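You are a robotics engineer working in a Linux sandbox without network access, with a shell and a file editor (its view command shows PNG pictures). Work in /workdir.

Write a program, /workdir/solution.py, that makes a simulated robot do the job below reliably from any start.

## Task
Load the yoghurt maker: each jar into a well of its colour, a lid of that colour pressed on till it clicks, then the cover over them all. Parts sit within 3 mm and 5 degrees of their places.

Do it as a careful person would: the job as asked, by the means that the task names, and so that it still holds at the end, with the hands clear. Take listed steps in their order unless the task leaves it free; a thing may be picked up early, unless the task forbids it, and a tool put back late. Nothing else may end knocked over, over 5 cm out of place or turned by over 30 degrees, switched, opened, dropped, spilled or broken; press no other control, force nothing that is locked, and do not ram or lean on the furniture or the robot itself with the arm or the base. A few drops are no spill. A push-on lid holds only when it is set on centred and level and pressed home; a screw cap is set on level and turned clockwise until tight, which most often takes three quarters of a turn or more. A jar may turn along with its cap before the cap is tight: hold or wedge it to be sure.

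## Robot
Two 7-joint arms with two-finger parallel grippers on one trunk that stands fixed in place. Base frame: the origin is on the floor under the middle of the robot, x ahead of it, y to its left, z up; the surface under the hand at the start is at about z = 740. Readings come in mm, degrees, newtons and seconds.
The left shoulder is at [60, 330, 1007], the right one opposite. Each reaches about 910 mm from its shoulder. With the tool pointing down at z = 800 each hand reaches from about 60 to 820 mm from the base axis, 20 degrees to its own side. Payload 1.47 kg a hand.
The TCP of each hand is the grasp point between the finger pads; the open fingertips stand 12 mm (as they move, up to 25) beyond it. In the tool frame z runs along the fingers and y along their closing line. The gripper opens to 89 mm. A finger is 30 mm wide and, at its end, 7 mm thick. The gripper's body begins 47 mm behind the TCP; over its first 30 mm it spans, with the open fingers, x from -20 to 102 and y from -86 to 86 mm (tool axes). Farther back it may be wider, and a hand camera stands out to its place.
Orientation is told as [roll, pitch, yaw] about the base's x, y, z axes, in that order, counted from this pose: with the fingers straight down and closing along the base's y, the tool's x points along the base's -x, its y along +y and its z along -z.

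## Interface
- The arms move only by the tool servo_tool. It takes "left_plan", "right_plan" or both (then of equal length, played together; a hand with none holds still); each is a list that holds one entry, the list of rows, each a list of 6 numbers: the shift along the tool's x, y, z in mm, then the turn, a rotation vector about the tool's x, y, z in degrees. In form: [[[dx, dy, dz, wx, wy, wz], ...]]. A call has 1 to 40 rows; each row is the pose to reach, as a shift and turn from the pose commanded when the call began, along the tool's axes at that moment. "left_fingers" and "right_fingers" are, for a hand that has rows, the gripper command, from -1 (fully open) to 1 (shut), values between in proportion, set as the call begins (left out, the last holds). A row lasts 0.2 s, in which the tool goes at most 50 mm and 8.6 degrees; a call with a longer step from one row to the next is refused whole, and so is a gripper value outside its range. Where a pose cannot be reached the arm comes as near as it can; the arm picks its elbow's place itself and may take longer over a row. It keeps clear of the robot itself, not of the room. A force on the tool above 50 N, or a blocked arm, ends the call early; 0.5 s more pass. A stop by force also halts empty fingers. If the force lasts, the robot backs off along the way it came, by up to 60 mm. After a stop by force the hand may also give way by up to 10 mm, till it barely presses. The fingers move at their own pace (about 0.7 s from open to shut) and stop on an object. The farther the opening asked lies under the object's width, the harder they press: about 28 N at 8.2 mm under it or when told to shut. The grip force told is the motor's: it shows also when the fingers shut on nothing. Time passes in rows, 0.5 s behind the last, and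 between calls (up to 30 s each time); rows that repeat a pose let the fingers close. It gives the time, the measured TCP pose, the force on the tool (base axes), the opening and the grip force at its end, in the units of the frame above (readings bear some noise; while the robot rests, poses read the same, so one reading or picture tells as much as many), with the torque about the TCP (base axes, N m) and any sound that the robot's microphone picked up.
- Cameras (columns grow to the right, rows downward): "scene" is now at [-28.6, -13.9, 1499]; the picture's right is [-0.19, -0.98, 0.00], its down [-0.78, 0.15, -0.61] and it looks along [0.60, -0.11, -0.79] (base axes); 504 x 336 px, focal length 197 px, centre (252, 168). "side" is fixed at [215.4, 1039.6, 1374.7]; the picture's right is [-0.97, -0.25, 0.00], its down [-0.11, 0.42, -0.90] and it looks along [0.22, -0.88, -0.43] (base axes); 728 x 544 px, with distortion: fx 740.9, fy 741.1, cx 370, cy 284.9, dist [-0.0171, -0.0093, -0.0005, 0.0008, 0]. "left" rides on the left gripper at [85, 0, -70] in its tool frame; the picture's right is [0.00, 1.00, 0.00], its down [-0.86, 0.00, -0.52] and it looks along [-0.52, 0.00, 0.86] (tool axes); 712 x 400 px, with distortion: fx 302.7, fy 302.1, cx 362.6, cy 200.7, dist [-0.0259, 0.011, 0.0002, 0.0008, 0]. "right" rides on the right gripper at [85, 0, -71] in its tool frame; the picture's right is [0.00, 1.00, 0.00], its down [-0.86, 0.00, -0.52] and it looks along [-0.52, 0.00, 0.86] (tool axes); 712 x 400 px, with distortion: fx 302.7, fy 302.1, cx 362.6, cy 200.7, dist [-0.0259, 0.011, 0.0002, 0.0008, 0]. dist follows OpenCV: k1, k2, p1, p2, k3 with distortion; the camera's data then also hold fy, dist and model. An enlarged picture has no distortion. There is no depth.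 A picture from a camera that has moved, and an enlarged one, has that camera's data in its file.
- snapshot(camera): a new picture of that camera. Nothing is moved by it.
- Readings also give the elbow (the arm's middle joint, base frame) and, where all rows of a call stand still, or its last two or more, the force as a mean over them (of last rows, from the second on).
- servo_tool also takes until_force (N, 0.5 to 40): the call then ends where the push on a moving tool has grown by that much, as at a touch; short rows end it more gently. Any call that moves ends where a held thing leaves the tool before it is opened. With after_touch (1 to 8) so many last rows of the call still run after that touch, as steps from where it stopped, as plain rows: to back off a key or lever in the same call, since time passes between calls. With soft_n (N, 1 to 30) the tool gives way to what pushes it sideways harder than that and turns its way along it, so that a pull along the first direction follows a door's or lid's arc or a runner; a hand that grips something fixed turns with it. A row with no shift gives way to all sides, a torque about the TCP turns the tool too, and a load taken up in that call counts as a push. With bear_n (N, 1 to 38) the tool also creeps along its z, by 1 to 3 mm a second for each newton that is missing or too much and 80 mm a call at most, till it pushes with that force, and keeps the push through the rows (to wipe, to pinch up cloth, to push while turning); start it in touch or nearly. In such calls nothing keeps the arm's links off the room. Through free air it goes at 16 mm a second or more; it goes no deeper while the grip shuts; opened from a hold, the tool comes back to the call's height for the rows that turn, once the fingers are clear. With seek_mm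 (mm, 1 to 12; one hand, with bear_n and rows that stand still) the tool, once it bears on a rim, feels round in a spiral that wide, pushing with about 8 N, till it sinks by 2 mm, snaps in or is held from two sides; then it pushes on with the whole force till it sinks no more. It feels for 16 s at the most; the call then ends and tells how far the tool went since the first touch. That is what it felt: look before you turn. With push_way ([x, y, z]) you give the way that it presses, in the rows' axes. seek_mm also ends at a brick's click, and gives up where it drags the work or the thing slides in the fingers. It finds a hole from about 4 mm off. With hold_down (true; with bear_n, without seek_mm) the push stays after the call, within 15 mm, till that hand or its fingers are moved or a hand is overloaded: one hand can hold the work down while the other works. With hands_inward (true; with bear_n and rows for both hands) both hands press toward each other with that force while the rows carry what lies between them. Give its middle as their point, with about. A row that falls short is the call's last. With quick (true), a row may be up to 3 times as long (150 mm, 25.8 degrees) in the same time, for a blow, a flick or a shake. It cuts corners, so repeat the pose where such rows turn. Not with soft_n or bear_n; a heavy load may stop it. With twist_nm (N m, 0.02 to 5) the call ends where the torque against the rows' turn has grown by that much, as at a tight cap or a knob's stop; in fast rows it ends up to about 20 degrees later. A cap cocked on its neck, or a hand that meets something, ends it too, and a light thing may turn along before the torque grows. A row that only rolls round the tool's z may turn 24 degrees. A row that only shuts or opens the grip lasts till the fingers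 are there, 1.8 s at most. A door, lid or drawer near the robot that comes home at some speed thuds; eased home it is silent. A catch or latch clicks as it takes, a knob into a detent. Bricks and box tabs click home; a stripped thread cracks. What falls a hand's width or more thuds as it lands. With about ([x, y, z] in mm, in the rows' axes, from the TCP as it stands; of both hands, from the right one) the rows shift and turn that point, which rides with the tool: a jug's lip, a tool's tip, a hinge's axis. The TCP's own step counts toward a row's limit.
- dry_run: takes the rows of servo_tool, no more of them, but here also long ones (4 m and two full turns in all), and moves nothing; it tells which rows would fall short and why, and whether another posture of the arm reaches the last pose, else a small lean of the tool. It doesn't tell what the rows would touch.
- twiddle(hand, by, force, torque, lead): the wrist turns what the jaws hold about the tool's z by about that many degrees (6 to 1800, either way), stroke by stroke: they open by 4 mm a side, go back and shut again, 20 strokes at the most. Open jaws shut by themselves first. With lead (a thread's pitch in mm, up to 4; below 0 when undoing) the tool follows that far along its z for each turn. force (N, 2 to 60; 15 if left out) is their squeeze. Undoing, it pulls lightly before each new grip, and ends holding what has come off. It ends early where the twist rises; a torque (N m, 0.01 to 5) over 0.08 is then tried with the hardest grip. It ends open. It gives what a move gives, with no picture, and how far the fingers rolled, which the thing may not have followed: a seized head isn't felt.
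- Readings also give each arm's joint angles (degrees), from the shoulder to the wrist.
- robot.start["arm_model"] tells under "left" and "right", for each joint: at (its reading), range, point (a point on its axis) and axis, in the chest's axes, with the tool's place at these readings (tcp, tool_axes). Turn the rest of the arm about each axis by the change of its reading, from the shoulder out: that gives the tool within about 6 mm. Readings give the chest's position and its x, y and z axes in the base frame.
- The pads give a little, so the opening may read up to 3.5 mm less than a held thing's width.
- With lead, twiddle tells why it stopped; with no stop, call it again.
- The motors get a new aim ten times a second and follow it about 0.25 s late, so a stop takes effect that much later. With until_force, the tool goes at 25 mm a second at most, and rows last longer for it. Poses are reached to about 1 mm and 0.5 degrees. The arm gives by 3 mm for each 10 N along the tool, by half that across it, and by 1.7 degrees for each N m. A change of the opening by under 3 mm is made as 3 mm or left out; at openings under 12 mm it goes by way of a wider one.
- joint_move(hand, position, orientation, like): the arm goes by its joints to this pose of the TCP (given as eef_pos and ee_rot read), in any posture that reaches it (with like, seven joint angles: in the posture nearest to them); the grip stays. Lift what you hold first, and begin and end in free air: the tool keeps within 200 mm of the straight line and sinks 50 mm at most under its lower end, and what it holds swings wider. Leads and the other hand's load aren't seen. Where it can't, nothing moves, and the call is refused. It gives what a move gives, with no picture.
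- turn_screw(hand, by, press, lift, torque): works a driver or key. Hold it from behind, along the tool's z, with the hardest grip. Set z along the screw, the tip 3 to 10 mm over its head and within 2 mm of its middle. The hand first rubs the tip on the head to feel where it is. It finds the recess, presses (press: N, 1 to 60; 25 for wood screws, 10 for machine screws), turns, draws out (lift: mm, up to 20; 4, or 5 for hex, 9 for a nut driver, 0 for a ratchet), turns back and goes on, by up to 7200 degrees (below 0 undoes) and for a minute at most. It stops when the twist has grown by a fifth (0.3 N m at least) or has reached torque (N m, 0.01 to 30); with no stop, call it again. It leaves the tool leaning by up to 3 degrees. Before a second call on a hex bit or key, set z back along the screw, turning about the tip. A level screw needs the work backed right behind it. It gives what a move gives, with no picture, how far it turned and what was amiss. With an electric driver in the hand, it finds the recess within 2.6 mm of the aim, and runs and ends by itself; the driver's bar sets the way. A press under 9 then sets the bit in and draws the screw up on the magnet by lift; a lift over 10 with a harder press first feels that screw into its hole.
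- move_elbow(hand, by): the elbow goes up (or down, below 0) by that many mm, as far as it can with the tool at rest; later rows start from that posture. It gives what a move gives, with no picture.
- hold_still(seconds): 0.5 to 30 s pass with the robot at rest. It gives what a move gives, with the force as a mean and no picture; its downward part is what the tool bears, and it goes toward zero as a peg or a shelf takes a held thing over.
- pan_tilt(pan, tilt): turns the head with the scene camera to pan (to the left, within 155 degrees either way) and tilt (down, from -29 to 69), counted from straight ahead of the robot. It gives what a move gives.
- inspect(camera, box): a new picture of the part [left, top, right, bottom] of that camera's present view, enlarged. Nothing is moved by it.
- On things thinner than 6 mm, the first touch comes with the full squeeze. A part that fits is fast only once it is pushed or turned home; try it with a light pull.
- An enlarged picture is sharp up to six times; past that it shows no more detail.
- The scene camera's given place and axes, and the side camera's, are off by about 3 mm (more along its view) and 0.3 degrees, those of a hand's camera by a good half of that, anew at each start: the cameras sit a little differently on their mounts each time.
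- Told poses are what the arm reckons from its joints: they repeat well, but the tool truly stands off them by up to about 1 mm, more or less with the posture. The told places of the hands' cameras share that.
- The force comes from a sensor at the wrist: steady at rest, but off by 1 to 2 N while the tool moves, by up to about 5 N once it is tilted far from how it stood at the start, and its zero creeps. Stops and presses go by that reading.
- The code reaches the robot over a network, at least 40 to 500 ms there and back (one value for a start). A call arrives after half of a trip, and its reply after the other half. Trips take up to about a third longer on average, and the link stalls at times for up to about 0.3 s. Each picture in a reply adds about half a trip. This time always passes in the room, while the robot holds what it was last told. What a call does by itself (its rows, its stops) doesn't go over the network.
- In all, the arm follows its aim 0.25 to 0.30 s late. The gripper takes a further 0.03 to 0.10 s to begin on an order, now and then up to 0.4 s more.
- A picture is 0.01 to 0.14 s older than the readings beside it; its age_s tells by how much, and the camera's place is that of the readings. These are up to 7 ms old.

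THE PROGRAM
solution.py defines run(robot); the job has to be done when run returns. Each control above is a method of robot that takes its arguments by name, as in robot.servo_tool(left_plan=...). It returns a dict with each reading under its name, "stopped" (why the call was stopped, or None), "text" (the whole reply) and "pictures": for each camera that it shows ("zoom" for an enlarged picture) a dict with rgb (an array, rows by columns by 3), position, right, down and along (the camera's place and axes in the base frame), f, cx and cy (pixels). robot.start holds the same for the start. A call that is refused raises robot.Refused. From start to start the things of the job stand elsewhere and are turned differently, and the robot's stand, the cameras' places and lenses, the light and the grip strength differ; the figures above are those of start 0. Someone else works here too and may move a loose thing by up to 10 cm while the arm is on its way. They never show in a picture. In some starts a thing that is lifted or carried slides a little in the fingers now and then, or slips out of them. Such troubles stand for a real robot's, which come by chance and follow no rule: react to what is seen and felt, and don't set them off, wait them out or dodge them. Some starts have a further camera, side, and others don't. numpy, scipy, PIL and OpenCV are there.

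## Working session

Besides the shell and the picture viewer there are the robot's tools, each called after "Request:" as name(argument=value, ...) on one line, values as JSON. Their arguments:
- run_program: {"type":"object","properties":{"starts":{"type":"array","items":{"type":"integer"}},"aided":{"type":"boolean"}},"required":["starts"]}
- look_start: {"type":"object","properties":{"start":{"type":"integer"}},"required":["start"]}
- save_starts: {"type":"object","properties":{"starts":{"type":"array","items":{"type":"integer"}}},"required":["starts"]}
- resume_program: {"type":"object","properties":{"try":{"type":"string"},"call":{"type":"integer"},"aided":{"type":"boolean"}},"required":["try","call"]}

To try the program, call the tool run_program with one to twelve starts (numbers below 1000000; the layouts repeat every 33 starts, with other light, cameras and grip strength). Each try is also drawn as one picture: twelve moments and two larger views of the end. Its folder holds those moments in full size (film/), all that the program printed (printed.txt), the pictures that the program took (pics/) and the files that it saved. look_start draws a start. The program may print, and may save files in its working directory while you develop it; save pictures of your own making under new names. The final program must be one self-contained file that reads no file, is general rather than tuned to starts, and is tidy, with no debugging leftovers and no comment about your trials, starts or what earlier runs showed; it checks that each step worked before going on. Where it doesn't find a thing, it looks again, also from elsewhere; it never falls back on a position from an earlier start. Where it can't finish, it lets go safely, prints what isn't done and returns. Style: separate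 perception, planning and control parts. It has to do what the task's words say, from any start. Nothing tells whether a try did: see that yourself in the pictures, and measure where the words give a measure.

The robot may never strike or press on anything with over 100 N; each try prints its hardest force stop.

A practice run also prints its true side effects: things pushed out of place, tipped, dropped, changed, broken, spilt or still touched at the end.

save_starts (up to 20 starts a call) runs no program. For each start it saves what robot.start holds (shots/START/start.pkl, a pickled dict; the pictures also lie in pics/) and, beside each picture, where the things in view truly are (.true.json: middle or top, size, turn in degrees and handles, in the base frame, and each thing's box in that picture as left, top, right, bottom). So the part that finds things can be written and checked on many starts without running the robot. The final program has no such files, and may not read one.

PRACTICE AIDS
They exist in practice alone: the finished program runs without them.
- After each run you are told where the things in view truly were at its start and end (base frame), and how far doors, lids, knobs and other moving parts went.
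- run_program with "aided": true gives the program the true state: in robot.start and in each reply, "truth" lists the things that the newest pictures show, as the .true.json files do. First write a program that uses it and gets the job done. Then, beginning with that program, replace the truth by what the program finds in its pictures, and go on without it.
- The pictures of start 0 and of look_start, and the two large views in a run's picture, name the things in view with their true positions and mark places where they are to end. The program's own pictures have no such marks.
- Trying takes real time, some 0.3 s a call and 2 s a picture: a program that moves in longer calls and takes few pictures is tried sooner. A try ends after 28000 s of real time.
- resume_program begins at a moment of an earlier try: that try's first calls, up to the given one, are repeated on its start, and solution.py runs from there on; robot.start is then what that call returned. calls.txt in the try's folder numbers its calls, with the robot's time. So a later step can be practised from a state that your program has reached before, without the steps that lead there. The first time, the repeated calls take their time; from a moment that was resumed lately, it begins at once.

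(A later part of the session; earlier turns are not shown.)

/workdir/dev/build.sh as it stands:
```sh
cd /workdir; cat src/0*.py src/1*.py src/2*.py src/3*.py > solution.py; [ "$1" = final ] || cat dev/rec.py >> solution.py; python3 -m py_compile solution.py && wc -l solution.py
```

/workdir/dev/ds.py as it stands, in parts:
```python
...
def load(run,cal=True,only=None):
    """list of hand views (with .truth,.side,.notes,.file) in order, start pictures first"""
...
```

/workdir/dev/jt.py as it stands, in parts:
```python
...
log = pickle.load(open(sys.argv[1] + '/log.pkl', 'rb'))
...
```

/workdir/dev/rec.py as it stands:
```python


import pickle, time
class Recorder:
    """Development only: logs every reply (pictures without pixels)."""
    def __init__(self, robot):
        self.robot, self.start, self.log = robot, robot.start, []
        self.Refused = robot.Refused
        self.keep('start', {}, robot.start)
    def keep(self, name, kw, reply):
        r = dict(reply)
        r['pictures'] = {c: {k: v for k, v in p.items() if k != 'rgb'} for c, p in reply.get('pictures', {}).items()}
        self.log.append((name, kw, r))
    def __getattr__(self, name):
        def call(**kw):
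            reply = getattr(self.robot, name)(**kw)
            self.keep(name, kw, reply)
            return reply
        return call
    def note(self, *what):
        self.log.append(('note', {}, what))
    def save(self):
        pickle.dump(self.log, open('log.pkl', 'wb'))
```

View /workdir/runs/020_start49/film.png

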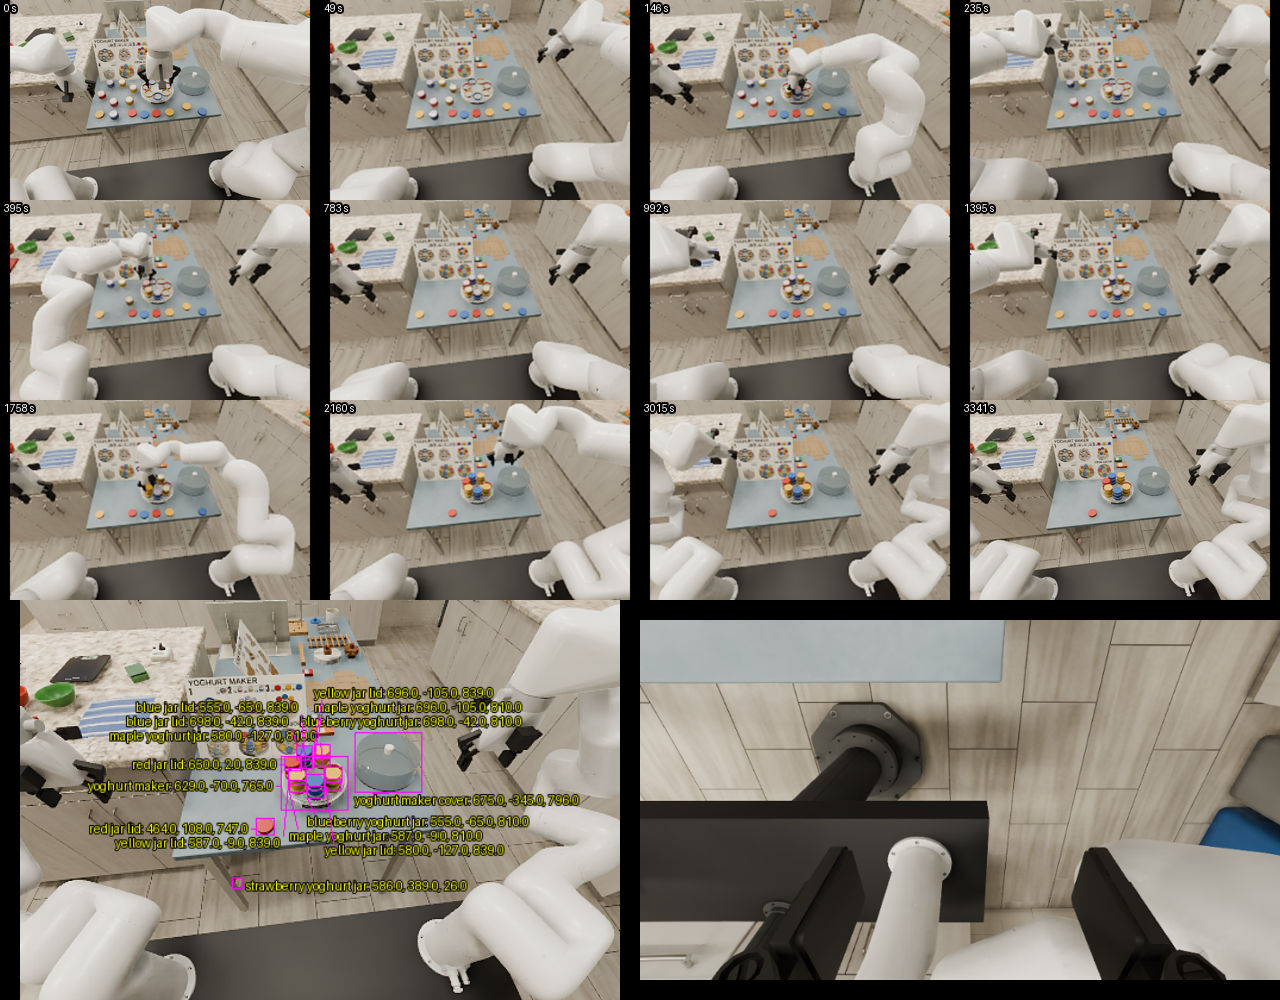

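```bash
cd /workdir; cat > dev/slip2.py <<'EOF'
import pickle,sys,numpy as np,glob
from scipy.spatial.transform import Rotation as R
for run in sys.argv[1:]:
    try: L=pickle.load(open(run+'/log.pkl','rb'))
    except Exception: continue
    calls=[]; n=0
    for l in L:
        if l[0] not in('note','start'): n+=1
        calls.append(n)
    for i,l in enumerate(L):
        if l[0]=='note' and 'slipped' in str(l[2][0]):
            kind='lid' if 'lid' in l[2][0] else 'jar' if 'jar' in l[2][0] else 'cover'
            j=i-1
            while L[j][0]!='servo_tool': j-=1
            s='left' if 'left_plan' in L[j][1] else 'right'
            k=j
            while not(L[k][0]=='servo_tool' and L[k][1].get(s+'_fingers',-1)>-0.4 and L[k][2][s+'_grip_force']>15 and L[k][2][s+'_opening']>25 and s+'_fingers' in L[k][1]): k-=1
            p=np.array(L[k][2][s+'_eef_pos'])
            if not L[k][2].get('truth'): continue
            T=[t for t in L[k][2]['truth'] if t['name'].endswith(kind)]
            t0=min(T,key=lambda t:np.linalg.norm(np.array(t['centre'])-p)); others=[t['centre'] for t in T if t is not t0]
            A=R.from_euler('xyz',L[k][2][s+'_ee_rot'],degrees=True).as_matrix()@np.diag([-1.,1,-1]); x,y,z=A.T
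            tilt=np.degrees(np.arctan2(x[2],-z[2])); hd=np.arctan2(y[0],-y[1]); H=np.array([[np.cos(hd),np.sin(hd)],[-np.sin(hd),np.cos(hd)]])
            for m in range(i+1,min(i+30,len(L))):
                if L[m][0]=='note': continue
                T=[t for t in L[m][2].get('truth',[]) if t['name']==t0['name'] and all(np.linalg.norm(np.subtract(t['centre'],o))>3 for o in others)]
                if T and m>i+2: break
            if T: print(run[5:],kind,'close call',calls[k],s,'tilt %.0f hd %.0f'%(tilt,np.degrees(hd)),'rise at stop %.0f'%(L[j][2][s+'_eef_pos'][2]-p[2]),'went (ahead,left)',(H@np.subtract(T[0]['centre'],t0['centre'])[:2]).round(),'tilt',T[0].get('tilt'))
EOF
python3 dev/slip2.py runs/01[3-9]* runs/020*
```

```text
013_start3 jar close call 115 right tilt 25 hd 42 rise at stop 109 went (ahead,left) [-51. -39.] tilt 90
013_start3 jar close call 215 right tilt 0 hd 54 rise at stop 94 went (ahead,left) [-13.   2.] tilt 0
013_start4 lid close call 257 left tilt -0 hd -36 rise at stop 88 went (ahead,left) [ -2. -10.] tilt 0
015_start99 lid close call 209 right tilt 0 hd 45 rise at stop 81 went (ahead,left) [0. 1.] tilt 0
015_start99 cover close call 485 right tilt 0 hd -10 rise at stop 20 went (ahead,left) [10. -0.] tilt 0
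016_start46 jar close call 144 right tilt 25 hd 39 rise at stop 110 went (ahead,left) [ 34. -16.] tilt 0
017_start4 jar close call 54 right tilt 0 hd 58 rise at stop 81 went (ahead,left) [3. 6.] tilt 0
017_start50 jar close call 106 right tilt 0 hd 7 rise at stop 88 went (ahead,left) [-139.   51.] tilt 90
019_start38 jar close call 118 left tilt 25 hd 38 rise at stop 95 went (ahead,left) [ 3. -5.] tilt 0
019_start38 jar close call 152 left tilt 30 hd -22 rise at stop 106 went (ahead,left) [-81. -16.] tilt 90
019_start39 jar close call 34 right tilt 15 hd 34 rise at stop 89 went (ahead,left) [ 53. -39.] tilt 90
019_start39 jar close call 233 left tilt 10 hd -8 rise at stop 100 went (ahead,left) [-18.  -2.] tilt 0
019_start49 jar close call 170 right tilt 0 hd 43 rise at stop 119 went (ahead,left) [60. 52.] tilt 90
020_start47 jar close call 66 right tilt 10 hd 55 rise at stop 85 went (ahead,left) [2. 6.] tilt 0
020_start47 jar close call 217 right tilt -0 hd 42 rise at stop 81 went (ahead,left) [ 0. -6.] tilt 0
020_start49 jar close call 86 left tilt 5 hd 9 rise at stop 110 went (ahead,left) [-25.  78.] tilt 90
020_start58 jar close call 36 right tilt 20 hd 27 rise at stop 104 went (ahead,left) [ 6. 24.] tilt 0
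020_start60 jar close call 180 right tilt 0 hd 44 rise at stop 91 went (ahead,left) [ 28. -59.] tilt 90
```

```bash
cd /workdir; cat > dev/exp_grip.py <<'EOF'
"""writes a throwaway solution.py that repeats the grasp and lift of a try with another squeeze"""
import pickle,sys
cases={}
for arg in sys.argv[2:]:
    run,c=arg.split(':'); c=int(c)
    L=[l for l in pickle.load(open('runs/'+run+'/log.pkl','rb')) if l[0] not in('note',)]
    seq=[]
    for n,k,r in L[c:c+5]:
        seq.append((n,k))
        if n=='servo_tool' and r['stopped']: break
    key=tuple(round(v) for v in L[c-1][2]['left_eef_pos']+L[c-1][2]['right_eef_pos'])
    cases[key]=seq
open('solution.py','w').write(f'''import numpy as np
CASES={cases!r}
OPEN={float(sys.argv[1])}
def run(robot):
    s=robot.start; here=np.array(list(s['left_eef_pos'])+list(s['right_eef_pos']))
    seq=CASES[min(CASES,key=lambda k:np.linalg.norm(here-k))]
    for n,k in seq:
        k=dict(k)
        for side in('left','right'):
            if k.get(side+'_fingers')==1: k[side+'_fingers']=1-2*OPEN/88.8
        r=getattr(robot,n)(**k)
        if n=='servo_tool':
            side='left' if 'left_plan' in k else 'right'
            print(r[side+'_eef_pos'],r[side+'_opening'],r[side+'_grip_force'],r['stopped'])
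    robot.hold_still(seconds=3)
''')
EOF
python3 dev/exp_grip.py 47 020_start49:86 020_start60:180 019_start39:34 019_start38:152 019_start49:170 017_start50:106; sed -n '84,91p' runs/020_start49/calls.txt; cut -c1-300 solution.py | head -3
```

```text
84 172.3 s servo_tool
85 176.0 s servo_tool
86 177.9 s servo_tool
87 178.3 s snapshot
88 179.2 s dry_run
89 181.2 s servo_tool
90 185.0 s servo_tool
91 187.9 s servo_tool
import numpy as np
CASES={(620, 316, 792, 358, -421, 1077): [('servo_tool', {'left_plan': [[[0.0, 0.0, 0.0, 0.0, 0.0, 0.0], [0.0, 0.0, 0.0, 0.0, 0.0, 0.0], [0.0, 0.0, 0.0, 0.0, 0.0, 0.0], [0.0, 0.0, 0.0, 0.0, 0.0, 0.0]]], 'left_fingers': 1.0}), ('snapshot', {'camera': 'left'}), ('dry_run', {'left_plan': [[[2.648753995
OPEN=47.0
```

Request:
resume_program(try="020_start49", call=85)

```text
start 49: the program ran to its end; ended at 185 s after 5 calls; force stops 0; side effects: none; picture: runs/021_start49/film.png
truly, at the start (base frame, mm): yoghurt maker middle [629.0, -70.0, 765.0], turned -93.0 degrees; blueberry yoghurt jar middle [447.0, 218.0, 772.0], turned 124.0 degrees; maple yoghurt jar middle [720.0, 179.0, 772.0], turned -90.0 degrees; strawberry yoghurt jar middle [622.0, 316.0, 772.0], turned 38.0 degrees; maple yoghurt jar middle [654.0, 98.0, 772.0], turned 93.0 degrees; blueberry yoghurt jar middle [725.0, 267.0, 772.0], turned -91.0 degrees; strawberry yoghurt jar middle [547.0, 227.0, 772.0], turned -75.0 degrees; maple yoghurt jar middle [547.0, 124.0, 772.0], turned -10.0 degrees; yoghurt maker cover middle [675.0, -345.0, 796.0], turned -177.0 degrees; blue jar lid middle [443.0, 33.0, 747.0], turned 1.0 degrees; yellow jar lid middle [472.0, -251.0, 747.0], turned -21.0 degrees; red jar lid middle [443.0, -45.0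, 747.0], turned -1.0 degrees; yellow jar lid middle [478.0, 317.0, 747.0], turned -47.0 degrees; blue jar lid middle [421.0, -344.0, 747.0], turned -110.0 degrees; red jar lid middle [464.0, 108.0, 747.0], turned -97.0 degrees; yellow jar lid middle [439.0, -130.0, 747.0], turned -8.0 degrees
truly, at the end (base frame, mm): yoghurt maker middle [629.0, -70.0, 765.0], turned -93.0 degrees; blueberry yoghurt jar middle [555.0, -65.0, 810.0], turned 98.0 degrees; maple yoghurt jar middle [720.0, 179.0, 772.0], turned -90.0 degrees; strawberry yoghurt jar middle [631.0, 224.0, 766.0], turned 10.0 degrees; maple yoghurt jar middle [586.0, -9.0, 810.0], turned 77.0 degrees; blueberry yoghurt jar middle [725.0, 267.0, 772.0], turned -91.0 degrees; strawberry yoghurt jar middle [547.0, 227.0, 772.0], turned -75.0 degrees; maple yoghurt jar middle [547.0, 124.0, 772.0], turned -10.0 degrees; yoghurt maker cover middle [675.0, -345.0, 796.0], turned -177.0 degrees; blue jar lid middle [443.0, 33.0, 747.0], turned 1.0 degrees; yellow jar lid middle [472.0, -251.0, 747.0], turned -21.0 degrees; red jar lid middle [443.0, -45.0, 747.0], turned -1.0 degrees; yellow jar lid middle [478.0, 317.0, 747.0], turned -47.0 degrees; blue jar lid middle [421.0, -344.0, 747.0], turned -110.0 degrees; red jar lid middle [464.0, 108.0, 747.0], turned -97.0 degrees; yellow jar lid middle [439.0, -130.0, 747.0], turned -8.0 degrees
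[620.7, 316.3, 792.2] 51.6 17.0 None
[619.0, 316.8, 903.0] 46.4 0.1 stopped in row 6 (left hand): the held thing left the tool; the commanded pose is now the measured one
```

Request:
resume_program(try="019_start39", call=33)

```text
start 39: the program ran to its end; ended at 69 s after 5 calls; force stops 0; side effects: none; picture: runs/022_start39/film.png
truly, at the start (base frame, mm): yoghurt maker middle [680.0, -90.0, 765.0], turned -90.0 degrees; blueberry yoghurt jar middle [667.0, 82.0, 772.0], turned 39.0 degrees; maple yoghurt jar middle [796.0, 87.0, 772.0], turned -93.0 degrees; strawberry yoghurt jar middle [692.0, 266.0, 772.0], turned -89.0 degrees; maple yoghurt jar middle [502.0, 251.0, 772.0], turned -17.0 degrees; blueberry yoghurt jar middle [779.0, 228.0, 772.0], turned -124.0 degrees; strawberry yoghurt jar middle [684.0, 163.0, 772.0], turned 94.0 degrees; maple yoghurt jar middle [597.0, 203.0, 772.0], turned -115.0 degrees; yoghurt maker cover middle [755.0, -383.0, 796.0], turned -64.0 degrees; blue jar lid middle [503.0, 0.0, 747.0], turned 2.0 degrees; yellow jar lid middle [534.0, -260.0, 747.0], turned 93.0 degrees; red jar lid middle [496.0, -78.0, 747.0], turned -2.0 degrees; yellow jar lid middle [517.0, 163.0, 747.0], turned -4.0 degrees; blue jar lid middle [480.0, -355.0, 747.0], turned 9.0 degrees; red jar lid middle [513.0, 83.0, 747.0], turned -6.0 degrees; yellow jar lid middle [501.0, -180.0, 747.0], turned 8.0 degrees
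truly, at the end (base frame, mm): yoghurt maker middle [680.0, -90.0, 765.0], turned -90.0 degrees; blueberry yoghurt jar middle [626.0, 123.0, 766.0], turned 44.0 degrees; maple yoghurt jar middle [796.0, 87.0, 772.0], turned -93.0 degrees; strawberry yoghurt jar middle [692.0, 266.0, 772.0], turned -89.0 degrees; maple yoghurt jar middle [502.0, 251.0, 772.0], turned -17.0 degrees; blueberry yoghurt jar middle [779.0, 228.0, 772.0], turned -124.0 degrees; strawberry yoghurt jar middle [684.0, 163.0, 772.0], turned 94.0 degrees; maple yoghurt jar middle [597.0, 203.0, 772.0], turned -115.0 degrees; yoghurt maker cover middle [755.0, -383.0, 796.0], turned -64.0 degrees; blue jar lid middle [503.0, 0.0, 747.0], turned 2.0 degrees; yellow jar lid middle [534.0, -260.0, 747.0], turned 93.0 degrees; red jar lid middle [496.0, -78.0, 747.0], turned -2.0 degrees; yellow jar lid middle [517.0, 163.0, 747.0], turned -4.0 degrees; blue jar lid middle [480.0, -355.0, 747.0], turned 9.0 degrees; red jar lid middle [513.0, 83.0, 747.0], turned -6.0 degrees; yellow jar lid middle [501.0, -180.0, 747.0], turned 8.0 degrees
[664.3, 80.6, 791.5] 51.7 17.2 None
[663.8, 79.9, 878.4] 46.8 0.0 stopped in row 5 (right hand): the held thing left the tool; the commanded pose is now the measured one
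```

Request:
resume_program(try="017_start50", call=105)

```text
start 50: the program ran to its end; ended at 217 s after 5 calls; force stops 0; side effects: none; picture: runs/023_start50/film.png
truly, at the start (base frame, mm): yoghurt maker middle [647.0, -256.0, 765.0], turned -89.0 degrees; blueberry yoghurt jar middle [642.0, 125.0, 772.0], turned -50.0 degrees; maple yoghurt jar middle [706.0, -49.0, 772.0], turned -74.0 degrees; strawberry yoghurt jar middle [560.0, 116.0, 772.0], turned -91.0 degrees; maple yoghurt jar middle [464.0, -64.0, 772.0], turned -129.0 degrees; blueberry yoghurt jar middle [730.0, 123.0, 772.0], turned -95.0 degrees; strawberry yoghurt jar middle [702.0, 37.0, 772.0], turned -16.0 degrees; maple yoghurt jar middle [616.0, 24.0, 772.0], turned -112.0 degrees; yoghurt maker cover middle [708.0, -525.0, 796.0], turned -86.0 degrees; blue jar lid middle [449.0, -170.0, 747.0], turned -3.0 degrees; yellow jar lid middle [482.0, -478.0, 747.0], turned 24.0 degrees; red jar lid middle [430.0, -244.0, 747.0], turned -4.0 degrees; yellow jar lid middle [435.0, 48.0, 747.0], turned -14.0 degrees; blue jar lid middle [463.0, -597.0, 747.0], turned 150.0 degrees; red jar lid middle [590.0, -61.0, 747.0], turned -1.0 degrees; yellow jar lid middle [458.0, -359.0, 747.0], turned 178.0 degrees
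truly, at the end (base frame, mm): yoghurt maker middle [647.0, -256.0, 765.0], turned -89.0 degrees; blueberry yoghurt jar middle [617.0, 92.0, 772.0], turned -50.0 degrees; maple yoghurt jar middle [602.0, -315.0, 810.0], turned -96.0 degrees; strawberry yoghurt jar middle [555.0, 10.0, 766.0], turned 176.0 degrees; maple yoghurt jar middle [464.0, -64.0, 772.0], turned -129.0 degrees; blueberry yoghurt jar middle [730.0, 123.0, 772.0], turned -95.0 degrees; strawberry yoghurt jar middle [666.0, -328.0, 810.0], turned -46.0 degrees; maple yoghurt jar middle [616.0, 24.0, 772.0], turned -112.0 degrees; yoghurt maker cover middle [708.0, -525.0, 796.0], turned -86.0 degrees; blue jar lid middle [449.0, -170.0, 747.0], turned -3.0 degrees; yellow jar lid middle [482.0, -478.0, 747.0], turned 24.0 degrees; red jar lid middle [430.0, -244.0, 747.0], turned -4.0 degrees; yellow jar lid middle [435.0, 48.0, 747.0], turned -14.0 degrees; blue jar lid middle [463.0, -597.0, 747.0], turned 150.0 degrees; red jar lid middle [590.0, -61.0, 747.0], turned -1.0 degrees; yellow jar lid middle [458.0, -359.0, 747.0], turned 178.0 degrees
[560.6, 116.0, 793.0] 51.1 16.6 None
[560.5, 115.9, 880.2] 47.7 0.1 stopped in row 6 (right hand): the held thing left the tool; the commanded pose is now the measured one
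```

```bash
cd /workdir; sh dev/build.sh; python3 dev/lg.py runs/020_start58 > dev/l58.txt; grep -n "Setback" dev/l58.txt; n=$(grep -n "no free way" dev/l58.txt | head -1 | cut -d: -f1); sed -n "$((n-24)),$((n+8))p" dev/l58.txt | cut -c1-200
```

```text
1813 solution.py
48:   note Setback: the red jar slipped out of the fingers
85:   note Setback: the blue jar is no longer where it was
738:   note Setback: the left hand has no free way
879:   note Setback: the left hand has no free way
959:   note Setback: the left hand has no free way
428 servo r 4 {} t 816.0 [634.    9.1 870.9] [  -0.2    0.9 -149.9] F [-2.6 -1.3 19.9] o 0.0 g 21.6 
   note press False [-2.6 -1.3 19.9] [-0.1  0.1 -0.9]
429 servo r 4 {} t 817.6 [633.2   8.9 870.1] [  -0.1    0.8 -150. ] F [-1.8 -2.1 23.6] o 0.0 g 21.7  heard: snap
   note press True [-1.8 -2.1 23.6] [-0.9 -0.1 -1.7]
   note pressed True [-1.8 -2.1 23.6] [-0.9 -0.1 -1.7]
430 servo r 6 {} t 819.7 [633.9   8.6 871.1] [  -0.2   -0.1 -149.9] F [0.2 0.7 0.2] o 0.0 g 22.9 
431 servo r 9 {} t 822.4 [634.2   7.9 896.5] [  -0.2   -0.1 -149.9] F [0.1 0.5 0.4] o 0.0 g 22.8 
432 servo r 19 {} t 827.7 [ 360.7 -422.  1076.5] [  -0.3   -0.2 -179.8] F [0.  0.9 0.3] o 0.0 g 22.8 
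433 dry every row is in reach
434 dry every row is in reach
   note transfer left yellow lid [771.5 251.4 738.2] 10.0 -6.3 0 yellow lid of well 4 -37.31 0.0
435 dry every row is in reach
436 servo l 16 {'left_fingers': -0.55} t 833.3 [768.9 249.7 804.2] [  0.   10.1 173.7] F [-0.3  0.3  0.2] o 69.2 g 0.1 
437 snapshot left 487_left.png
   note part yellow lid 0.98 60 [ 0.5 -0.2  2.1]
438 servo l 3 {} t 835.2 [771.1 250.1 802. ] [  0.   10.1 173.7] F [0.1 0.4 0.4] o 69.2 g 0.1 
439 servo l 12 {'until_force': 6.0} t 838.4 [771.1 249.9 766.1] [  0.   10.1 173.7] F [-0.1  0.3  0.6] o 69.2 g 0.0 
440 servo l 4 {'left_fingers': 1.0} t 840.2 [771.1 249.9 766.1] [  0.   10.1 173.7] F [-0.2  0.5  0.6] o 55.2 g 27.6 
441 snapshot left 491_left.png
   note gripfit 0.97 57
   note grip True [-2.8  0.  25.4] 10.0
442 dry left hand would fall short: row 8, 9, 10, 11, 12 (row 8: joint 1 at its end (1 is at the shoulder); short by 77.0 mm and 6.0 degrees; another posture of the arm
443 dry left hand would fall short: row 8, 9, 10, 11, 12 (row 8: joint 1 at its end (1 is at the shoulder); short by 75.0 mm and 6.0 degrees; another posture of the arm
444 dry left hand would fall short: row 12, 13, 14, 15, 16 (row 12: joint 1 at its end (1 is at the shoulder); short by 47.0 mm and 4.0 degrees; another posture of the 
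   note Setback: the left hand has no free way
445 dry every row is in reach
446 servo l 4 {} t 844.6 [771.4 249.7 790.3] [  0.   10.1 173.7] F [0.2 0.4 0.3] o 55.2 g 27.4 
447 servo l 3 {} t 846.1 [771.7 250.2 805.8] [  0.    9.6 173.7] F [-0.1  0.7  0.1] o 55.2 g 27.8 
448 snapshot left 498_left.png
   note gripfit 0.97 57
   note grip True [-2.8  0.1 25.5] 10.0
449 servo l 11 {'until_force': 6.0} t 849.6 [770.9 250.1 770.5] [  0.   10.  173.7] F [-0.1  0.3  0.3] o 55.2 g 27.5 
450 servo l 15 {'until_force': 6.0} t 852.4 [771.8 249.8 766. ] [  0.   10.1 173.7] F [-0.1  0.5  0.7] o 55.2 g 27.6 stopped in row 10 (left hand): the force on the tool changed by as muc
```

```bash
cd /workdir; cat dev/jt.py; python3 - <<'EOF'
import pickle
L=pickle.load(open('/workdir/runs/020_start58/log.pkl','rb'))
n=0
for name,k,r in L[1:]:
    if name=='note':
        if 400<n and (r[0] in('transfer','barred') or 'Setback' in str(r[0])): print('   ',r)
        continue
    n+=1
    if 380<n<640 and name in('servo_tool','joint_move') and ('left_plan' in k or k.get('hand')=='left') and (name=='joint_move' or len(k['left_plan'][0])>14) and 'until_force' not in k: print(n,name[:5],r['left_eef_pos'],r['left_ee_rot'],r['left_joint angles'])
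    if 430<n<640 and name=='dry_run' and 'short' in r['text']: print(n,r['text'][:330])
EOF
```

```text
import sys, pickle, numpy as np
np.set_printoptions(precision=0, suppress=True, linewidth=200)
log = pickle.load(open(sys.argv[1] + '/log.pkl', 'rb'))
side = sys.argv[2]
m = log[0][2]['arm_model'][side]
print('range', m['range'])
last=None
for i,(n,kw,r) in enumerate(log):
    if n=='note':
        if r[0]=='transfer' or str(r[0]).startswith('Setback'): print(i,'   ', [np.round(x) if isinstance(x,(np.ndarray,float)) else x for x in r])
        continue
    if n=='dry_run' and 'short' in r['text']: print(i,'DRY',r['text'][:400].replace('\n',' '))
    if n in('servo_tool','start') and (n=='start' or side+'_plan' in kw):
        j=np.array(r[side+'_joint angles'])
        if last is None or abs(j-last).max()>25:
            print(i, np.array(r[side+'_eef_pos']), np.array(r[side+'_ee_rot']), j, np.array(r[side+'_elbow']))
            last=j
    ('transfer', 'left', 'yellow lid', array([771.49320473, 251.37019493, 738.16138787]), np.float64(10.0), np.float64(-6.2984266306734105), 0, 'yellow lid of well 4', np.float64(-37.313240619907546), 0.0)
436 servo [768.9, 249.7, 804.2] [0.0, 10.1, 173.7] [156.0, -66.6, -123.9, 66.3, -57.5, 62.8, 24.4]
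442 left hand would fall short: row 8, 9, 10, 11, 12 (row 8: joint 1 at its end (1 is at the shoulder); short by 77.0 mm and 6.0 degrees; another posture of the arm reaches the last pose)
443 left hand would fall short: row 8, 9, 10, 11, 12 (row 8: joint 1 at its end (1 is at the shoulder); short by 75.0 mm and 6.0 degrees; another posture of the arm reaches the last pose)
444 left hand would fall short: row 12, 13, 14, 15, 16 (row 12: joint 1 at its end (1 is at the shoulder); short by 47.0 mm and 4.0 degrees; another posture of the arm reaches the last pose)
    ('Setback: the left hand has no free way',)
454 servo [359.6, 422.2, 1077.2] [0.2, 0.2, 179.6] [55.9, -55.1, -42.9, 125.3, -34.4, 98.9, 21.2]
    ('transfer', 'left', 'blue lid', array([478.0566776 ,  45.73082826, 738.11622969]), np.float64(25.0), np.float64(-44.20545107980327), 0, 'blue lid of well 0', np.float64(-56.39700823101606), 0.0)
482 servo [473.7, 49.8, 805.6] [-0.3, 25.0, 135.5] [143.0, -34.3, -116.8, 134.6, -78.4, 19.0, 44.8]
490 servo [746.4, -10.0, 893.4] [-0.2, 25.1, 123.5] [172.9, -68.0, -115.3, 59.2, -52.2, 56.9, -13.9]
522 servo [361.3, 421.2, 1076.2] [0.3, -0.1, 179.8] [57.0, -55.3, -43.6, 125.0, -34.7, 99.3, 22.0]
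    ('transfer', 'left', 'yellow lid', array([772.06577958, 250.68691276, 738.11622969]), np.float64(10.0), np.float64(-6.347716066260781), 0, 'yellow lid of well 4', np.float64(-21.980360872571026), 0.0)
526 servo [771.7, 251.4, 803.7] [-0.1, 9.9, 173.5] [156.7, -67.2, -124.0, 64.6, -57.4, 63.4, 23.5]
532 left hand would fall short: row 8, 9, 10, 11, 12 (row 8: joint 1 at its end (1 is at the shoulder); short by 79.0 mm and 3.0 degrees; another posture of the arm reaches the last pose)
533 left hand would fall short: row 8, 9, 10, 11, 12 (row 8: joint 1 at its end (1 is at the shoulder); short by 78.0 mm and 3.0 degrees; another posture of the arm reaches the last pose)
534 left hand would fall short: row 12, 13, 14, 15, 16 (row 12: joint 1 at its end (1 is at the shoulder); short by 49.0 mm and 2.0 degrees; another posture of the arm reaches the last pose)
    ('Setback: the left hand has no free way',)
544 servo [358.1, 422.1, 1074.4] [0.0, 0.3, 180.0] [55.5, -55.4, -42.8, 126.1, -34.6, 98.7, 21.7]
    ('transfer', 'left', 'yellow lid', array([773.20711011, 250.60757723, 738.29183116]), np.float64(15.0), np.float64(-6.343936380540281), 0, 'yellow lid of well 4', np.float64(-37.142735395552755), 0.0)
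596 servo [769.9, 251.6, 804.8] [-0.1, 15.3, 173.4] [147.3, -74.3, -108.3, 72.8, -77.3, 64.7, 31.3]
602 left hand would fall short: row 8, 9, 10, 11, 12 (row 8: joint 1 at its end (1 is at the shoulder); short by 30.0 mm and 2.0 degrees; another posture of the arm reaches the last pose)
603 left hand would fall short: row 8, 9, 10, 11, 12 (row 8: joint 1 at its end (1 is at the shoulder); short by 30.0 mm and 2.0 degrees; another posture of the arm reaches the last pose)
604 left hand would fall short: row 12, 13, 14, 15, 16 (row 12: joint 1 at its end (1 is at the shoulder); short by 20.0 mm and 1.0 degrees; another posture of the arm reaches the last pose)
    ('Setback: the left hand has no free way',)
614 servo [359.5, 419.8, 1076.1] [0.1, 0.1, 179.9] [67.7, -64.3, -44.4, 124.2, -41.1, 106.7, 30.4]
615 joint [359.7, 419.8, 1076.2] [0.2, 0.0, 180.0] [-4.1, -32.8, -9.3, 128.4, -4.9, 84.1, -11.4]
    ('transfer', 'left', 'yellow lid', array([772.12891643, 250.19965736, 738.21022449]), np.float64(15.0), np.float64(-6.385878948703569), 0, 'yellow lid of well 4', np.float64(-22.175732336864073), 0.0)
    ('transfer', 'right', 'cover', array([ 681.99515408, -317.5164697 ,  738.21022449]), np.float64(10.0), np.float64(1.1589878683707053), 0, 'cover', np.float64(24.62280170101897), 0.0)
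```

```bash
cd /workdir; python3 - <<'EOF'
import pickle,glob,numpy as np
for run in sorted(glob.glob('/workdir/runs/020_*')):
    L=pickle.load(open(run+'/log.pkl','rb')); out={'left':[],'right':[]}; mx={'left':0,'right':0}
    for name,k,r in L[1:]:
        if name in('servo_tool','joint_move'):
            for s in out:
                if s+'_plan' in k or k.get('hand')==s:
                    p=r[s+'_eef_pos']; j=r[s+'_joint angles']; mx[s]=max(mx[s],abs(j[0]))
                    if abs(p[0]-360)<6 and abs(abs(p[1])-420)<6: out[s].append(('*' if name=='joint_move' else '')+str(round(j[0])))
    print(run[-7:],'L',' '.join(out['left'][:14]),'max',round(mx['left']),'| R',' '.join(out['right'][:14]),'max',round(mx['right']))
EOF
```

```text
start47 L -24 -28 -29 -33 -37 -30 -28 -31 -34 -28 max 37 | R -12 -10 -8 -6 -4 -8 -8 -5 -2 -3 -6 max 45
start49 L 3 1 0 0 0 0 -3 -2 -5 -3 -3 -3 -5 -4 max 116 | R -13 -11 -14 -12 -5 -6 -6 -4 3 2 -18 -18 -18 -15 max 173
start55 L 7 6 8 8 8 -22 -25 max 43 | R 20 23 19 14 10 14 max 53
start56 L -7 -8 -4 0 max 35 | R 19 23 20 10 -19 max 47
start57 L -7 -8 -3 -4 max 35 | R 20 22 15 -6 max 50
start58 L 19 18 17 20 19 36 52 57 56 60 57 56 60 69 max 175 | R -7 -5 -4 -3 0 -9 -14 -13 -14 -12 -9 -3 0 2 max 39
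start59 L -16 -18 -14 -19 max 32 | R 26 30 10 7 -8 max 55
start60 L 21 21 23 19 18 89 *-4 -3 -9 max 89 | R -12 -10 -16 -17 -15 0 0 0 -6 -15 -8 max 44
start61 L 5 3 16 16 7 max 47 | R 17 20 17 9 3 -3 max 45
start62 L -7 -8 -9 -12 -18 max 27 | R 4 5 -12 -12 -11 -25 -30 max 44
start64 L -15 -18 -12 -14 max 28 | R 24 27 13 12 15 14 max 55
start66 L 5 4 0 -2 max 40 | R 21 25 18 3 -6 max 58
```

```bash
cd /workdir; python3 dev/lg.py runs/020_start56 > dev/l56.txt; n=$(grep -n "seat blue lid of well 0" dev/l56.txt | head -1 | cut -d: -f1); sed -n "$((n-30)),$((n+62))p" dev/l56.txt | grep -v "^[0-9]* dry" | cut -c1-170
```

```text
387 servo r 4 {} t 693.0 [ 538.7 -476.2  803. ] [ -0.2  19.7 163.2] F [-0.3  0.4 -0.2] o 69.0 g 0.1 
388 servo r 12 {'until_force': 6.0} t 696.2 [ 538.9 -475.6  766.6] [ -0.2  19.8 163.2] F [-0.1  0.8  0.3] o 69.0 g 0.0 
389 servo r 4 {'right_fingers': 1.0} t 698.0 [ 538.9 -475.6  766.7] [ -0.1  19.8 163.2] F [-0.1  0.7  0.1] o 55.4 g 27.2 
390 snapshot right 436_right.png
   note gripfit 0.91 39
   note grip True [-5.9 -0.1 26.6] 20.0
392 servo r 8 {} t 701.3 [ 538.7 -476.   894.6] [ -0.2  19.8 163.2] F [-0.2  0.3 -0.2] o 55.4 g 27.7 
393 servo r 21 {} t 706.3 [ 754.4 -168.7  891.7] [ -0.3  19.9 127.9] F [ 0.2  0.6 -0.4] o 55.4 g 27.4 
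394 snapshot right 440_right.png
   note gripfit 0.93 40
   note grip True [-10.1   0.3  29.1] 20.0
   note maker 0.95 37 [ 0.4  2.2 -0.1]
395 servo r 3 {} t 708.1 [ 757.7 -167.6  890.6] [  0.1  20.1 127.6] F [ 0.3 -0.1 -0.5] o 55.4 g 28.2 
396 servo r 6 {'until_force': 6.0} t 710.1 [ 757.7 -167.4  878.2] [  0.1  20.1 127.7] F [0.  0.4 0.1] o 55.4 g 27.4 
397 snapshot right 443_right.png
   note gripfit 0.91 39
   note grip True [-10.7   0.3  29.5] 20.0
   note maker 0.95 38 [ 0.1 -0.   0. ]
   note line [-0.  -1.1 -0.8  0.3 -0.2]
398 servo r 4 {} t 712.0 [ 757.6 -169.   877.4] [  0.1  20.1 128.1] F [-0.1  0.2 -0.1] o 55.4 g 27.5 
399 snapshot right 445_right.png
   note gripfit 0.88 38
   note grip True [-10.6   0.2  29.4] 20.0
   note maker 0.95 38 [-0.1  0.3  0. ]
   note line [ 0.   0.5  0.1 -0.2 -0.2]
400 servo r 23 {'until_force': 9.0} t 716.2 [ 758.2 -168.7  868.7] [ -0.2  19.7 128. ] F [ 0.3 -0.1  0.7] o 55.4 g 28.3 stopped in row 15 (right hand): the force on the t
401 snapshot right 447_right.png
   note gripfit 0.93 40
   note grip True [-10.5   0.2  29.4] 20.0
   note seat blue lid of well 0 True 6.04 0.0 [ 0.3 -0.1  0.7]
402 servo r 5 {} t 718.4 [ 757.9 -168.9  879.6] [ -0.3  19.8 128. ] F [ 0.2  0.6 -0.6] o 55.4 g 27.4 
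403 snapshot right 449_right.png
   note gripfit 0.91 39
   note grip True [-10.6   0.2  29.4] 20.0
   note maker 0.95 37 [-0.1 -0.1 -0. ]
   note line [ 0.   0.2 -1.9 -0.2  0.2]
404 servo r 25 {'until_force': 9.0} t 723.0 [ 758.2 -168.1  868.8] [  0.1  20.  127.7] F [-0.6  0.5  0.7] o 55.4 g 27.4 stopped in row 17 (right hand): the force on the t
405 snapshot right 451_right.png
   note gripfit 0.93 40
   note grip True [-10.4   0.3  29.3] 20.0
   note seat blue lid of well 0 True 6.16 -0.0 [-0.6  0.5  0.7]
406 servo r 5 {} t 725.2 [ 758.1 -169.2  879.2] [  0.1  20.1 127.7] F [ 0.   0.1 -0.2] o 55.4 g 27.4 
407 snapshot right 453_right.png
   note gripfit 0.91 39
   note grip True [-10.5   0.3  29.3] 20.0
   note maker 0.95 37 [ 0.1 -0.2 -0.1]
   note line [ 1.1  0.5 -1.6  0.3 -0.1]
408 servo r 4 {} t 727.1 [ 758.8 -168.4  877.5] [ -0.3  19.7 128. ] F [-0.1  0.3 -0.1] o 55.4 g 27.7 
409 snapshot right 455_right.png
   note gripfit 0.91 39
   note grip True [-10.5   0.3  29.3] 20.0
   note maker 0.95 39 [-0.1  0.1  0.1]
   note line [ 0.1 -0.6 -0.5 -0.2  0.2]
410 servo r 3 {} t 729.1 [ 758.7 -168.8  877.2] [  0.1  20.1 128.1] F [ 0.2  0.5 -0.4] o 55.4 g 27.4 
411 snapshot right 457_right.png
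   note gripfit 0.91 39
   note grip True [-10.5   0.2  29.3] 20.0
   note maker 0.95 38 [ 0.1  0.1 -0. ]
   note line [ 0.3 -0.1 -0.1 -0.2 -0.1]
412 servo r 23 {'until_force': 9.0} t 733.1 [ 759.1 -168.2  868.9] [  0.1  20.  127.7] F [-0.1  0.   0.6] o 55.4 g 27.1 stopped in row 15 (right hand): the force on the t
413 snapshot right 459_right.png
   note gripfit 0.91 39
   note grip True [-10.4   0.3  29.2] 20.0
   note seat blue lid of well 0 True 6.38 -0.0 [-0.1  0.   0.6]
414 servo r 5 {} t 735.3 [ 759.3 -168.2  878.7] [  0.   20.1 127.6] F [ 0.1  0.3 -0.4] o 55.4 g 27.5 
415 snapshot right 462_right.png
   note gripfit 0.9 37
   note grip True [-10.6   0.2  29.3] 20.0
   note maker 0.97 38 [0.1 0.  0. ]
   note line [-2.4 -0.9 -1.2  0.3 -0.1]
416 servo r 5 {} t 737.4 [ 756.8 -169.8  877.7] [ -0.3  19.7 128. ] F [ 0.2  0.7 -0.3] o 55.4 g 27.9 
417 snapshot right 464_right.png
   note gripfit 0.91 39
   note grip True [-10.5   0.3  29.3] 20.0
   note maker 0.95 39 [-0.1  0.1  0.1]
   note line [-0.2  1.1 -0.3 -0.2  0.2]
418 servo r 3 {} t 739.2 [ 755.9 -168.5  877.2] [  0.1  20.1 128.1] F [ 0.2  0.7 -0.1] o 55.4 g 28.0 
419 snapshot right 466_right.png
   note gripfit 0.93 40
   note grip True [-10.4   0.2  29.2] 20.0
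   note maker 0.97 38 [-0.4 -0.3 -0.2]
   note line [ 0.3 -0.1 -0.4 -0.2 -0.1]
420 servo r 23 {'until_force': 9.0} t 743.6 [ 756.  -167.6  866.6] [ -0.2  19.8 127.7] F [-0.4  1.   0.9] o 55.4 g 28.0 stopped in row 16 (right hand): the force on the t
421 snapshot right 468_right.png
   note gripfit 0.98 42
   note grip True [-9.8  0.2 28.5] 20.0
   note seat blue lid of well 0 True 4.97 -0.0 [-0.4  1.   0.9]
422 servo r 4 {'right_fingers': -0.43} t 745.6 [ 756.1 -168.2  866.4] [ -0.2  19.8 127.7] F [-0.2  0.7  0.3] o 64.4 g 0.0 
423 servo r 6 {} t 747.6 [ 756.  -168.6  878. ] [ -0.2  19.8 127.7] F [ 0.1  0.  -0.1] o 64.4 g 0.2 
424 servo r 4 {} t 749.2 [ 756.6 -168.5  906.5] [ -0.2  19.8 127.7] F [0.1 0.4 0.3] o 64.4 g 0.2 
425 snapshot right 472_right.png
   note maker 0.95 40 [ 0.3 -0.   0.3]
```

```bash
cd /workdir; cat > dev/seatstat.py <<'EOF'
import pickle,sys,numpy as np
np.set_printoptions(precision=1,suppress=True,linewidth=200)
rows={'jar':[],'lid':[],'cover':[]}
for run in sys.argv[1:]:
    L=pickle.load(open(run+'/log.pkl','rb'))
    for i,l in enumerate(L):
        if l[0]=='note' and l[2][0]=='seat':
            kind=[k for k in rows if k in l[2][1]][0]
            j=i
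            while L[j][0]!='snapshot': j-=1
            s=L[j][1]['camera']; k=j
            while L[k][0]!='servo_tool': k-=1
            p=np.array(L[k][2][s+'_eef_pos']); T=[t for t in L[j][2].get('truth',[]) if t['name'].endswith(kind)]
            if not T: continue
            t=min(T,key=lambda t:np.linalg.norm(np.array(t['centre'])-p))
            g=[m[2] for m in L[j:i] if m[0]=='note' and m[2][0]=='grip'][-1]
            rows[kind].append((run[5:],l[2][1],float(l[2][3]),float(l[2][4]),t['centre'][2],t.get('tilt'),float(g[3])))
for kind,R in rows.items():
    h=np.array([r[2] for r in R]); z=np.array([r[4] for r in R])
    print(kind,len(R),'height pct',np.percentile(h,[0,5,25,50,75,95,100]),'true z',dict(zip(*[a.tolist() for a in np.unique(z,return_counts=True)])))
    for r in R:
        if r[2]>{'jar':3,'lid':4.6,'cover':3}[kind] or abs(r[3])>3 or r[5]>3: print('   ',r[0],r[1],'h %.1f dtilt %.1f'%r[2:4],'true z',r[4],'tilt',r[5],'griptilt %.0f'%r[6])
EOF
python3 dev/seatstat.py runs/017* runs/019* runs/020*
```

```text
jar 241 height pct [-1.  -0.5 -0.2  0.1  0.5  5.6 13. ] true z {810.0: 231, 811.0: 1, 816.0: 2, 817.0: 2, 818.0: 1, 819.0: 4}
    017_start50 red jar of well 1 h 7.4 dtilt 0.0 true z 818.0 tilt 0 griptilt 0
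    019_start41 blue jar of well 3 h 1.5 dtilt -8.3 true z 810.0 tilt 0 griptilt 22
    019_start41 blue jar of well 3 h -0.2 dtilt -3.9 true z 810.0 tilt 0 griptilt 26
    019_start47 blue jar of well 0 h 1.6 dtilt 6.4 true z 817.0 tilt 0 griptilt 37
    019_start47 blue jar of well 0 h 3.8 dtilt 8.0 true z 819.0 tilt 7 griptilt 45
    019_start47 blue jar of well 0 h 2.0 dtilt -0.0 true z 819.0 tilt 15 griptilt 45
    019_start53 blue jar of well 3 h 6.7 dtilt -0.0 true z 816.0 tilt 3 griptilt 33
    019_start55 blue jar of well 0 h 6.0 dtilt 0.0 true z 810.0 tilt 1 griptilt 30
    019_start55 blue jar of well 0 h 6.0 dtilt 0.0 true z 810.0 tilt 0 griptilt 30
    019_start55 blue jar of well 0 h 6.1 dtilt 0.0 true z 810.0 tilt 0 griptilt 30
    019_start55 blue jar of well 0 h 6.3 dtilt 0.0 true z 810.0 tilt 0 griptilt 30
    019_start55 blue jar of well 0 h 6.1 dtilt -0.0 true z 810.0 tilt 0 griptilt 30
    019_start55 blue jar of well 0 h 6.2 dtilt 0.0 true z 810.0 tilt 0 griptilt 30
    019_start55 blue jar of well 0 h 0.0 dtilt -10.2 true z 810.0 tilt 0 griptilt 20
    019_start55 blue jar of well 0 h 0.1 dtilt -10.0 true z 810.0 tilt 0 griptilt 20
    019_start55 blue jar of well 0 h 13.0 dtilt -0.0 true z 819.0 tilt 3 griptilt 34
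    019_start55 blue jar of well 0 h 5.6 dtilt 0.0 true z 811.0 tilt 3 griptilt 34
    019_start55 blue jar of well 0 h 9.7 dtilt 0.0 true z 816.0 tilt 4 griptilt 35
    019_start55 blue jar of well 0 h 12.7 dtilt 0.0 true z 819.0 tilt 3 griptilt 35
    020_start55 red jar of well 5 h 6.6 dtilt 0.0 true z 817.0 tilt 0 griptilt 0
lid 223 height pct [-3.7 -0.2  0.6  0.9  1.3  2.5  8.4] true z {840.0: 205, 841.0: 6, 842.0: 1, 843.0: 2, 847.0: 6, 849.0: 2, 850.0: 1}
    017_start45 blue lid of well 0 h 5.6 dtilt -0.0 true z 847.0 tilt 1 griptilt 25
    017_start51 yellow lid of well 4 h 1.7 dtilt 5.8 true z 842.0 tilt 5 griptilt 6
    017_start51 yellow lid of well 2 h 1.3 dtilt 4.3 true z 841.0 tilt 3 griptilt 4
    017_start51 red lid of well 1 h 8.2 dtilt -0.0 true z 847.0 tilt 0 griptilt -0
    017_start54 yellow lid of well 6 h 7.8 dtilt 3.1 true z 847.0 tilt 0 griptilt 28
    019_start39 red lid of well 1 h -0.5 dtilt 3.1 true z 840.0 tilt 1 griptilt 13
    019_start42 blue lid of well 0 h 5.2 dtilt 9.0 true z 843.0 tilt 11 griptilt 34
    019_start55 red lid of well 5 h 8.4 dtilt 0.0 true z 847.0 tilt 2 griptilt 0
    020_start49 blue lid of well 0 h -0.8 dtilt 4.5 true z 840.0 tilt 1 griptilt 19
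    020_start56 blue lid of well 0 h 6.0 dtilt 0.0 true z 849.0 tilt 0 griptilt 20
    020_start56 blue lid of well 0 h 6.2 dtilt -0.0 true z 850.0 tilt 0 griptilt 20
    020_start56 blue lid of well 0 h 6.4 dtilt -0.0 true z 849.0 tilt 0 griptilt 20
    020_start56 blue lid of well 0 h 5.0 dtilt -0.0 true z 847.0 tilt 2 griptilt 20
    020_start57 blue lid of well 0 h 7.1 dtilt 0.0 true z 847.0 tilt 4 griptilt 25
    020_start58 red lid of well 1 h 0.6 dtilt 4.4 true z 841.0 tilt 3 griptilt 14
    020_start58 blue lid of well 0 h 6.4 dtilt -0.0 true z 843.0 tilt 12 griptilt 25
    020_start64 red lid of well 5 h 1.8 dtilt 3.6 true z 841.0 tilt 3 griptilt 4
cover 29 height pct [-0.5 -0.5 -0.3 -0.2 -0.1  0.2  0.4] true z {826.0: 29}
```

```bash
cd /workdir; cat dev/gstat.py; cat dev/ov.py; cat dev/held.py dev/t19.py
```

```text
import sys,pickle,numpy as np
from scipy.spatial.transform import Rotation
np.set_printoptions(precision=1,suppress=True,linewidth=200)
H={'jar':32,'lid':7.35,'cover':56}
rows=[]
for run in sys.argv[2:]:
    L=pickle.load(open(run+'/log.pkl','rb')); last=None; tr=None; first=None
    for n,k,r in L:
        if n=='note':
            if r[0]=='transfer': tr=r; first=None
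            if r[0]=='gripfit': sup=r[1:3]
            if r[0]=='grip' and tr and sys.argv[1] in tr[2] and not tr[6]:
                s=tr[1]; p=np.array(last[s+'_eef_pos']); A=Rotation.from_euler('xyz',last[s+'_ee_rot'],degrees=True).as_matrix()@np.diag([-1.,1,-1])
                T=[t for t in snap['truth'] if t['name'].endswith(sys.argv[1])]
                if not T: continue
                t=min(T,key=lambda t:np.linalg.norm(np.array(t['centre'])-p))
                a=np.radians(r[3]); up=np.array([np.sin(a),0,-np.cos(a)])
                c=p+A@(r[2]+H[sys.argv[1]]*up); e=c-t['centre']
                hd=np.cross([0,0,1],A[:,1]); hd/=np.linalg.norm(hd); hd*=np.sign(hd@A[:,0])
                loc=(np.array(t['centre'])-p)@A
                if first is None: first=loc
                d=A@(loc-first)
                rows.append((run[5:],tr[4],r[3]-tr[4],e@hd,e[2],d@hd,d[2],t['tilt'],*sup))
            continue
        if 'left_eef_pos' in r: last=r
        if n=='snapshot': snap=r
pickle.dump(rows,open('dev/gstat.pkl','wb'))
R=np.array([r[1:] for r in rows],float)
for t in np.unique(R[:,0]):
    m=R[R[:,0]==t]; print(t,len(m),'fit err z>3:',(abs(m[:,3]-np.median(m[:,3]))>3).sum(),'med',np.median(m[:,2:4],0),'sd',m[:,2:4].std(0),'swing fits',(abs(m[:,1])>2).sum(),'| true moved>2.5:',(np.hypot(m[:,4],m[:,5])>2.5).sum(),'true tilt>2',(m[:,6]>2).sum(),'sup',np.percentile(m[:,7],[5,50]).round(2)*100)
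print('true moves')
prev=None
for r in rows:
    if (np.hypot(r[5],r[6])>2.5 or r[7]>2):
        key=(r[0],r[1],round(r[6]/3),round(r[7]/3))
        if key!=prev: print(r[0],np.array(r[1:],float))
        prev=key
"""overlay the fitted outline of the part nearest the tool: ov.py run kind num..."""
exec(open('/workdir/dev/ds.py').read())
run,kind=sys.argv[1:3]; N=list(map(int,sys.argv[3:])); ims=[]
for v in load(run,only=lambda n:n in N):
    if num(v) not in N: continue
    t=min((t for t in v.truth if kind_of(t)[0]==kind),key=lambda t:np.linalg.norm(t['centre']-v.tool_position)); p=tpart(t)
    setting='in well' if 770<p.base[2]<790 else ''
    f=fit_part([v],p,setting=setting); print(num(v),t['centre'],t['tilt'],f.origin-p.base,f.support,f.count)
    u=v.project(p.base+(100 if kind=='cover' else HEIGHT[kind]/2)*UP).astype(int); u=np.clip(u,(100,100),(612,300)); box=(u[0]-100,u[1]-100,u[0]+100,u[1]+100)
    E=outline(p,setting)(v.eye-f.origin).placed(f.origin,f.axes)
    ims+=[draw(v,[],box,3),draw(v,[E[v.sees(E.points)]],box,3)]
sheet(ims,2)
exec(open('/workdir/dev/ds.py').read())
HELD=pickle.load(open('dev/held.pkl','rb'))
def hview(d):
    c=Camera.__new__(Camera); vars(c).update(d['cam'])
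    return View(dict(d['pic'],rgb=cv2.imdecode(d['pic']['rgb'],1)),c,d['opening'])
exec(open('/workdir/dev/held.py').read())
from collections import defaultdict
sel=[d for d in HELD if not d['lean'] and d['tilt']>=float(sys.argv[1]) and d['truth']['tilt']<=1]
if len(sys.argv)>2: exec(open(sys.argv[2]).read())
sups=[]
def note(*a,**k):
    if a[0]=='gripfit': sups.append(a[1])
res=defaultdict(list); first={}
for d in sel[::1]:
    v=hview(d); part=Part('jar',d['colour'],np.zeros(3)); ht,F=hand_frame(v)
    g0=upright_grip(part,d['tilt']); g0.tilt=ht
    true=np.array(d['truth']['centre'])-32*UP
    loc=(true-v.tool_position)@v.tool_axes
    if abs(ht-d['tilt'])>2: continue
    dz=(v.from_tool(g0.offset)-true)[2]
    if dz>2.5: g0.offset=g0.offset-dz*UP@v.tool_axes
    for name,up,sw in(('same',0,0),('slid5',5.5,0),('swung8',0,8)):
        g=copy.copy(g0); g.offset=g.offset+up*UP@v.tool_axes
        if sw:
            piv=np.array([0,0,fingertip(52)]); g.offset=piv+Rotation.from_euler('y',-sw,degrees=True).apply(g.offset-piv); g.tilt+=sw
        ok=refit_grip(v,g); e=F@(v.from_tool(g.offset)-v.from_tool(g0.offset))
        res[d['tilt'],name].append([e[0],e[2],g.tilt-ht,sups[-1],ok])
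for k in sorted(res):
    r=np.array(res[k]); print(k,len(r),'bad z',(abs(r[:,1])>2.5).sum(),'bad swing',(abs(r[:,2])>3).sum(),'med',np.median(r[:,:3],0),'sup 5/50%',np.percentile(r[:,3],[5,50]))
```

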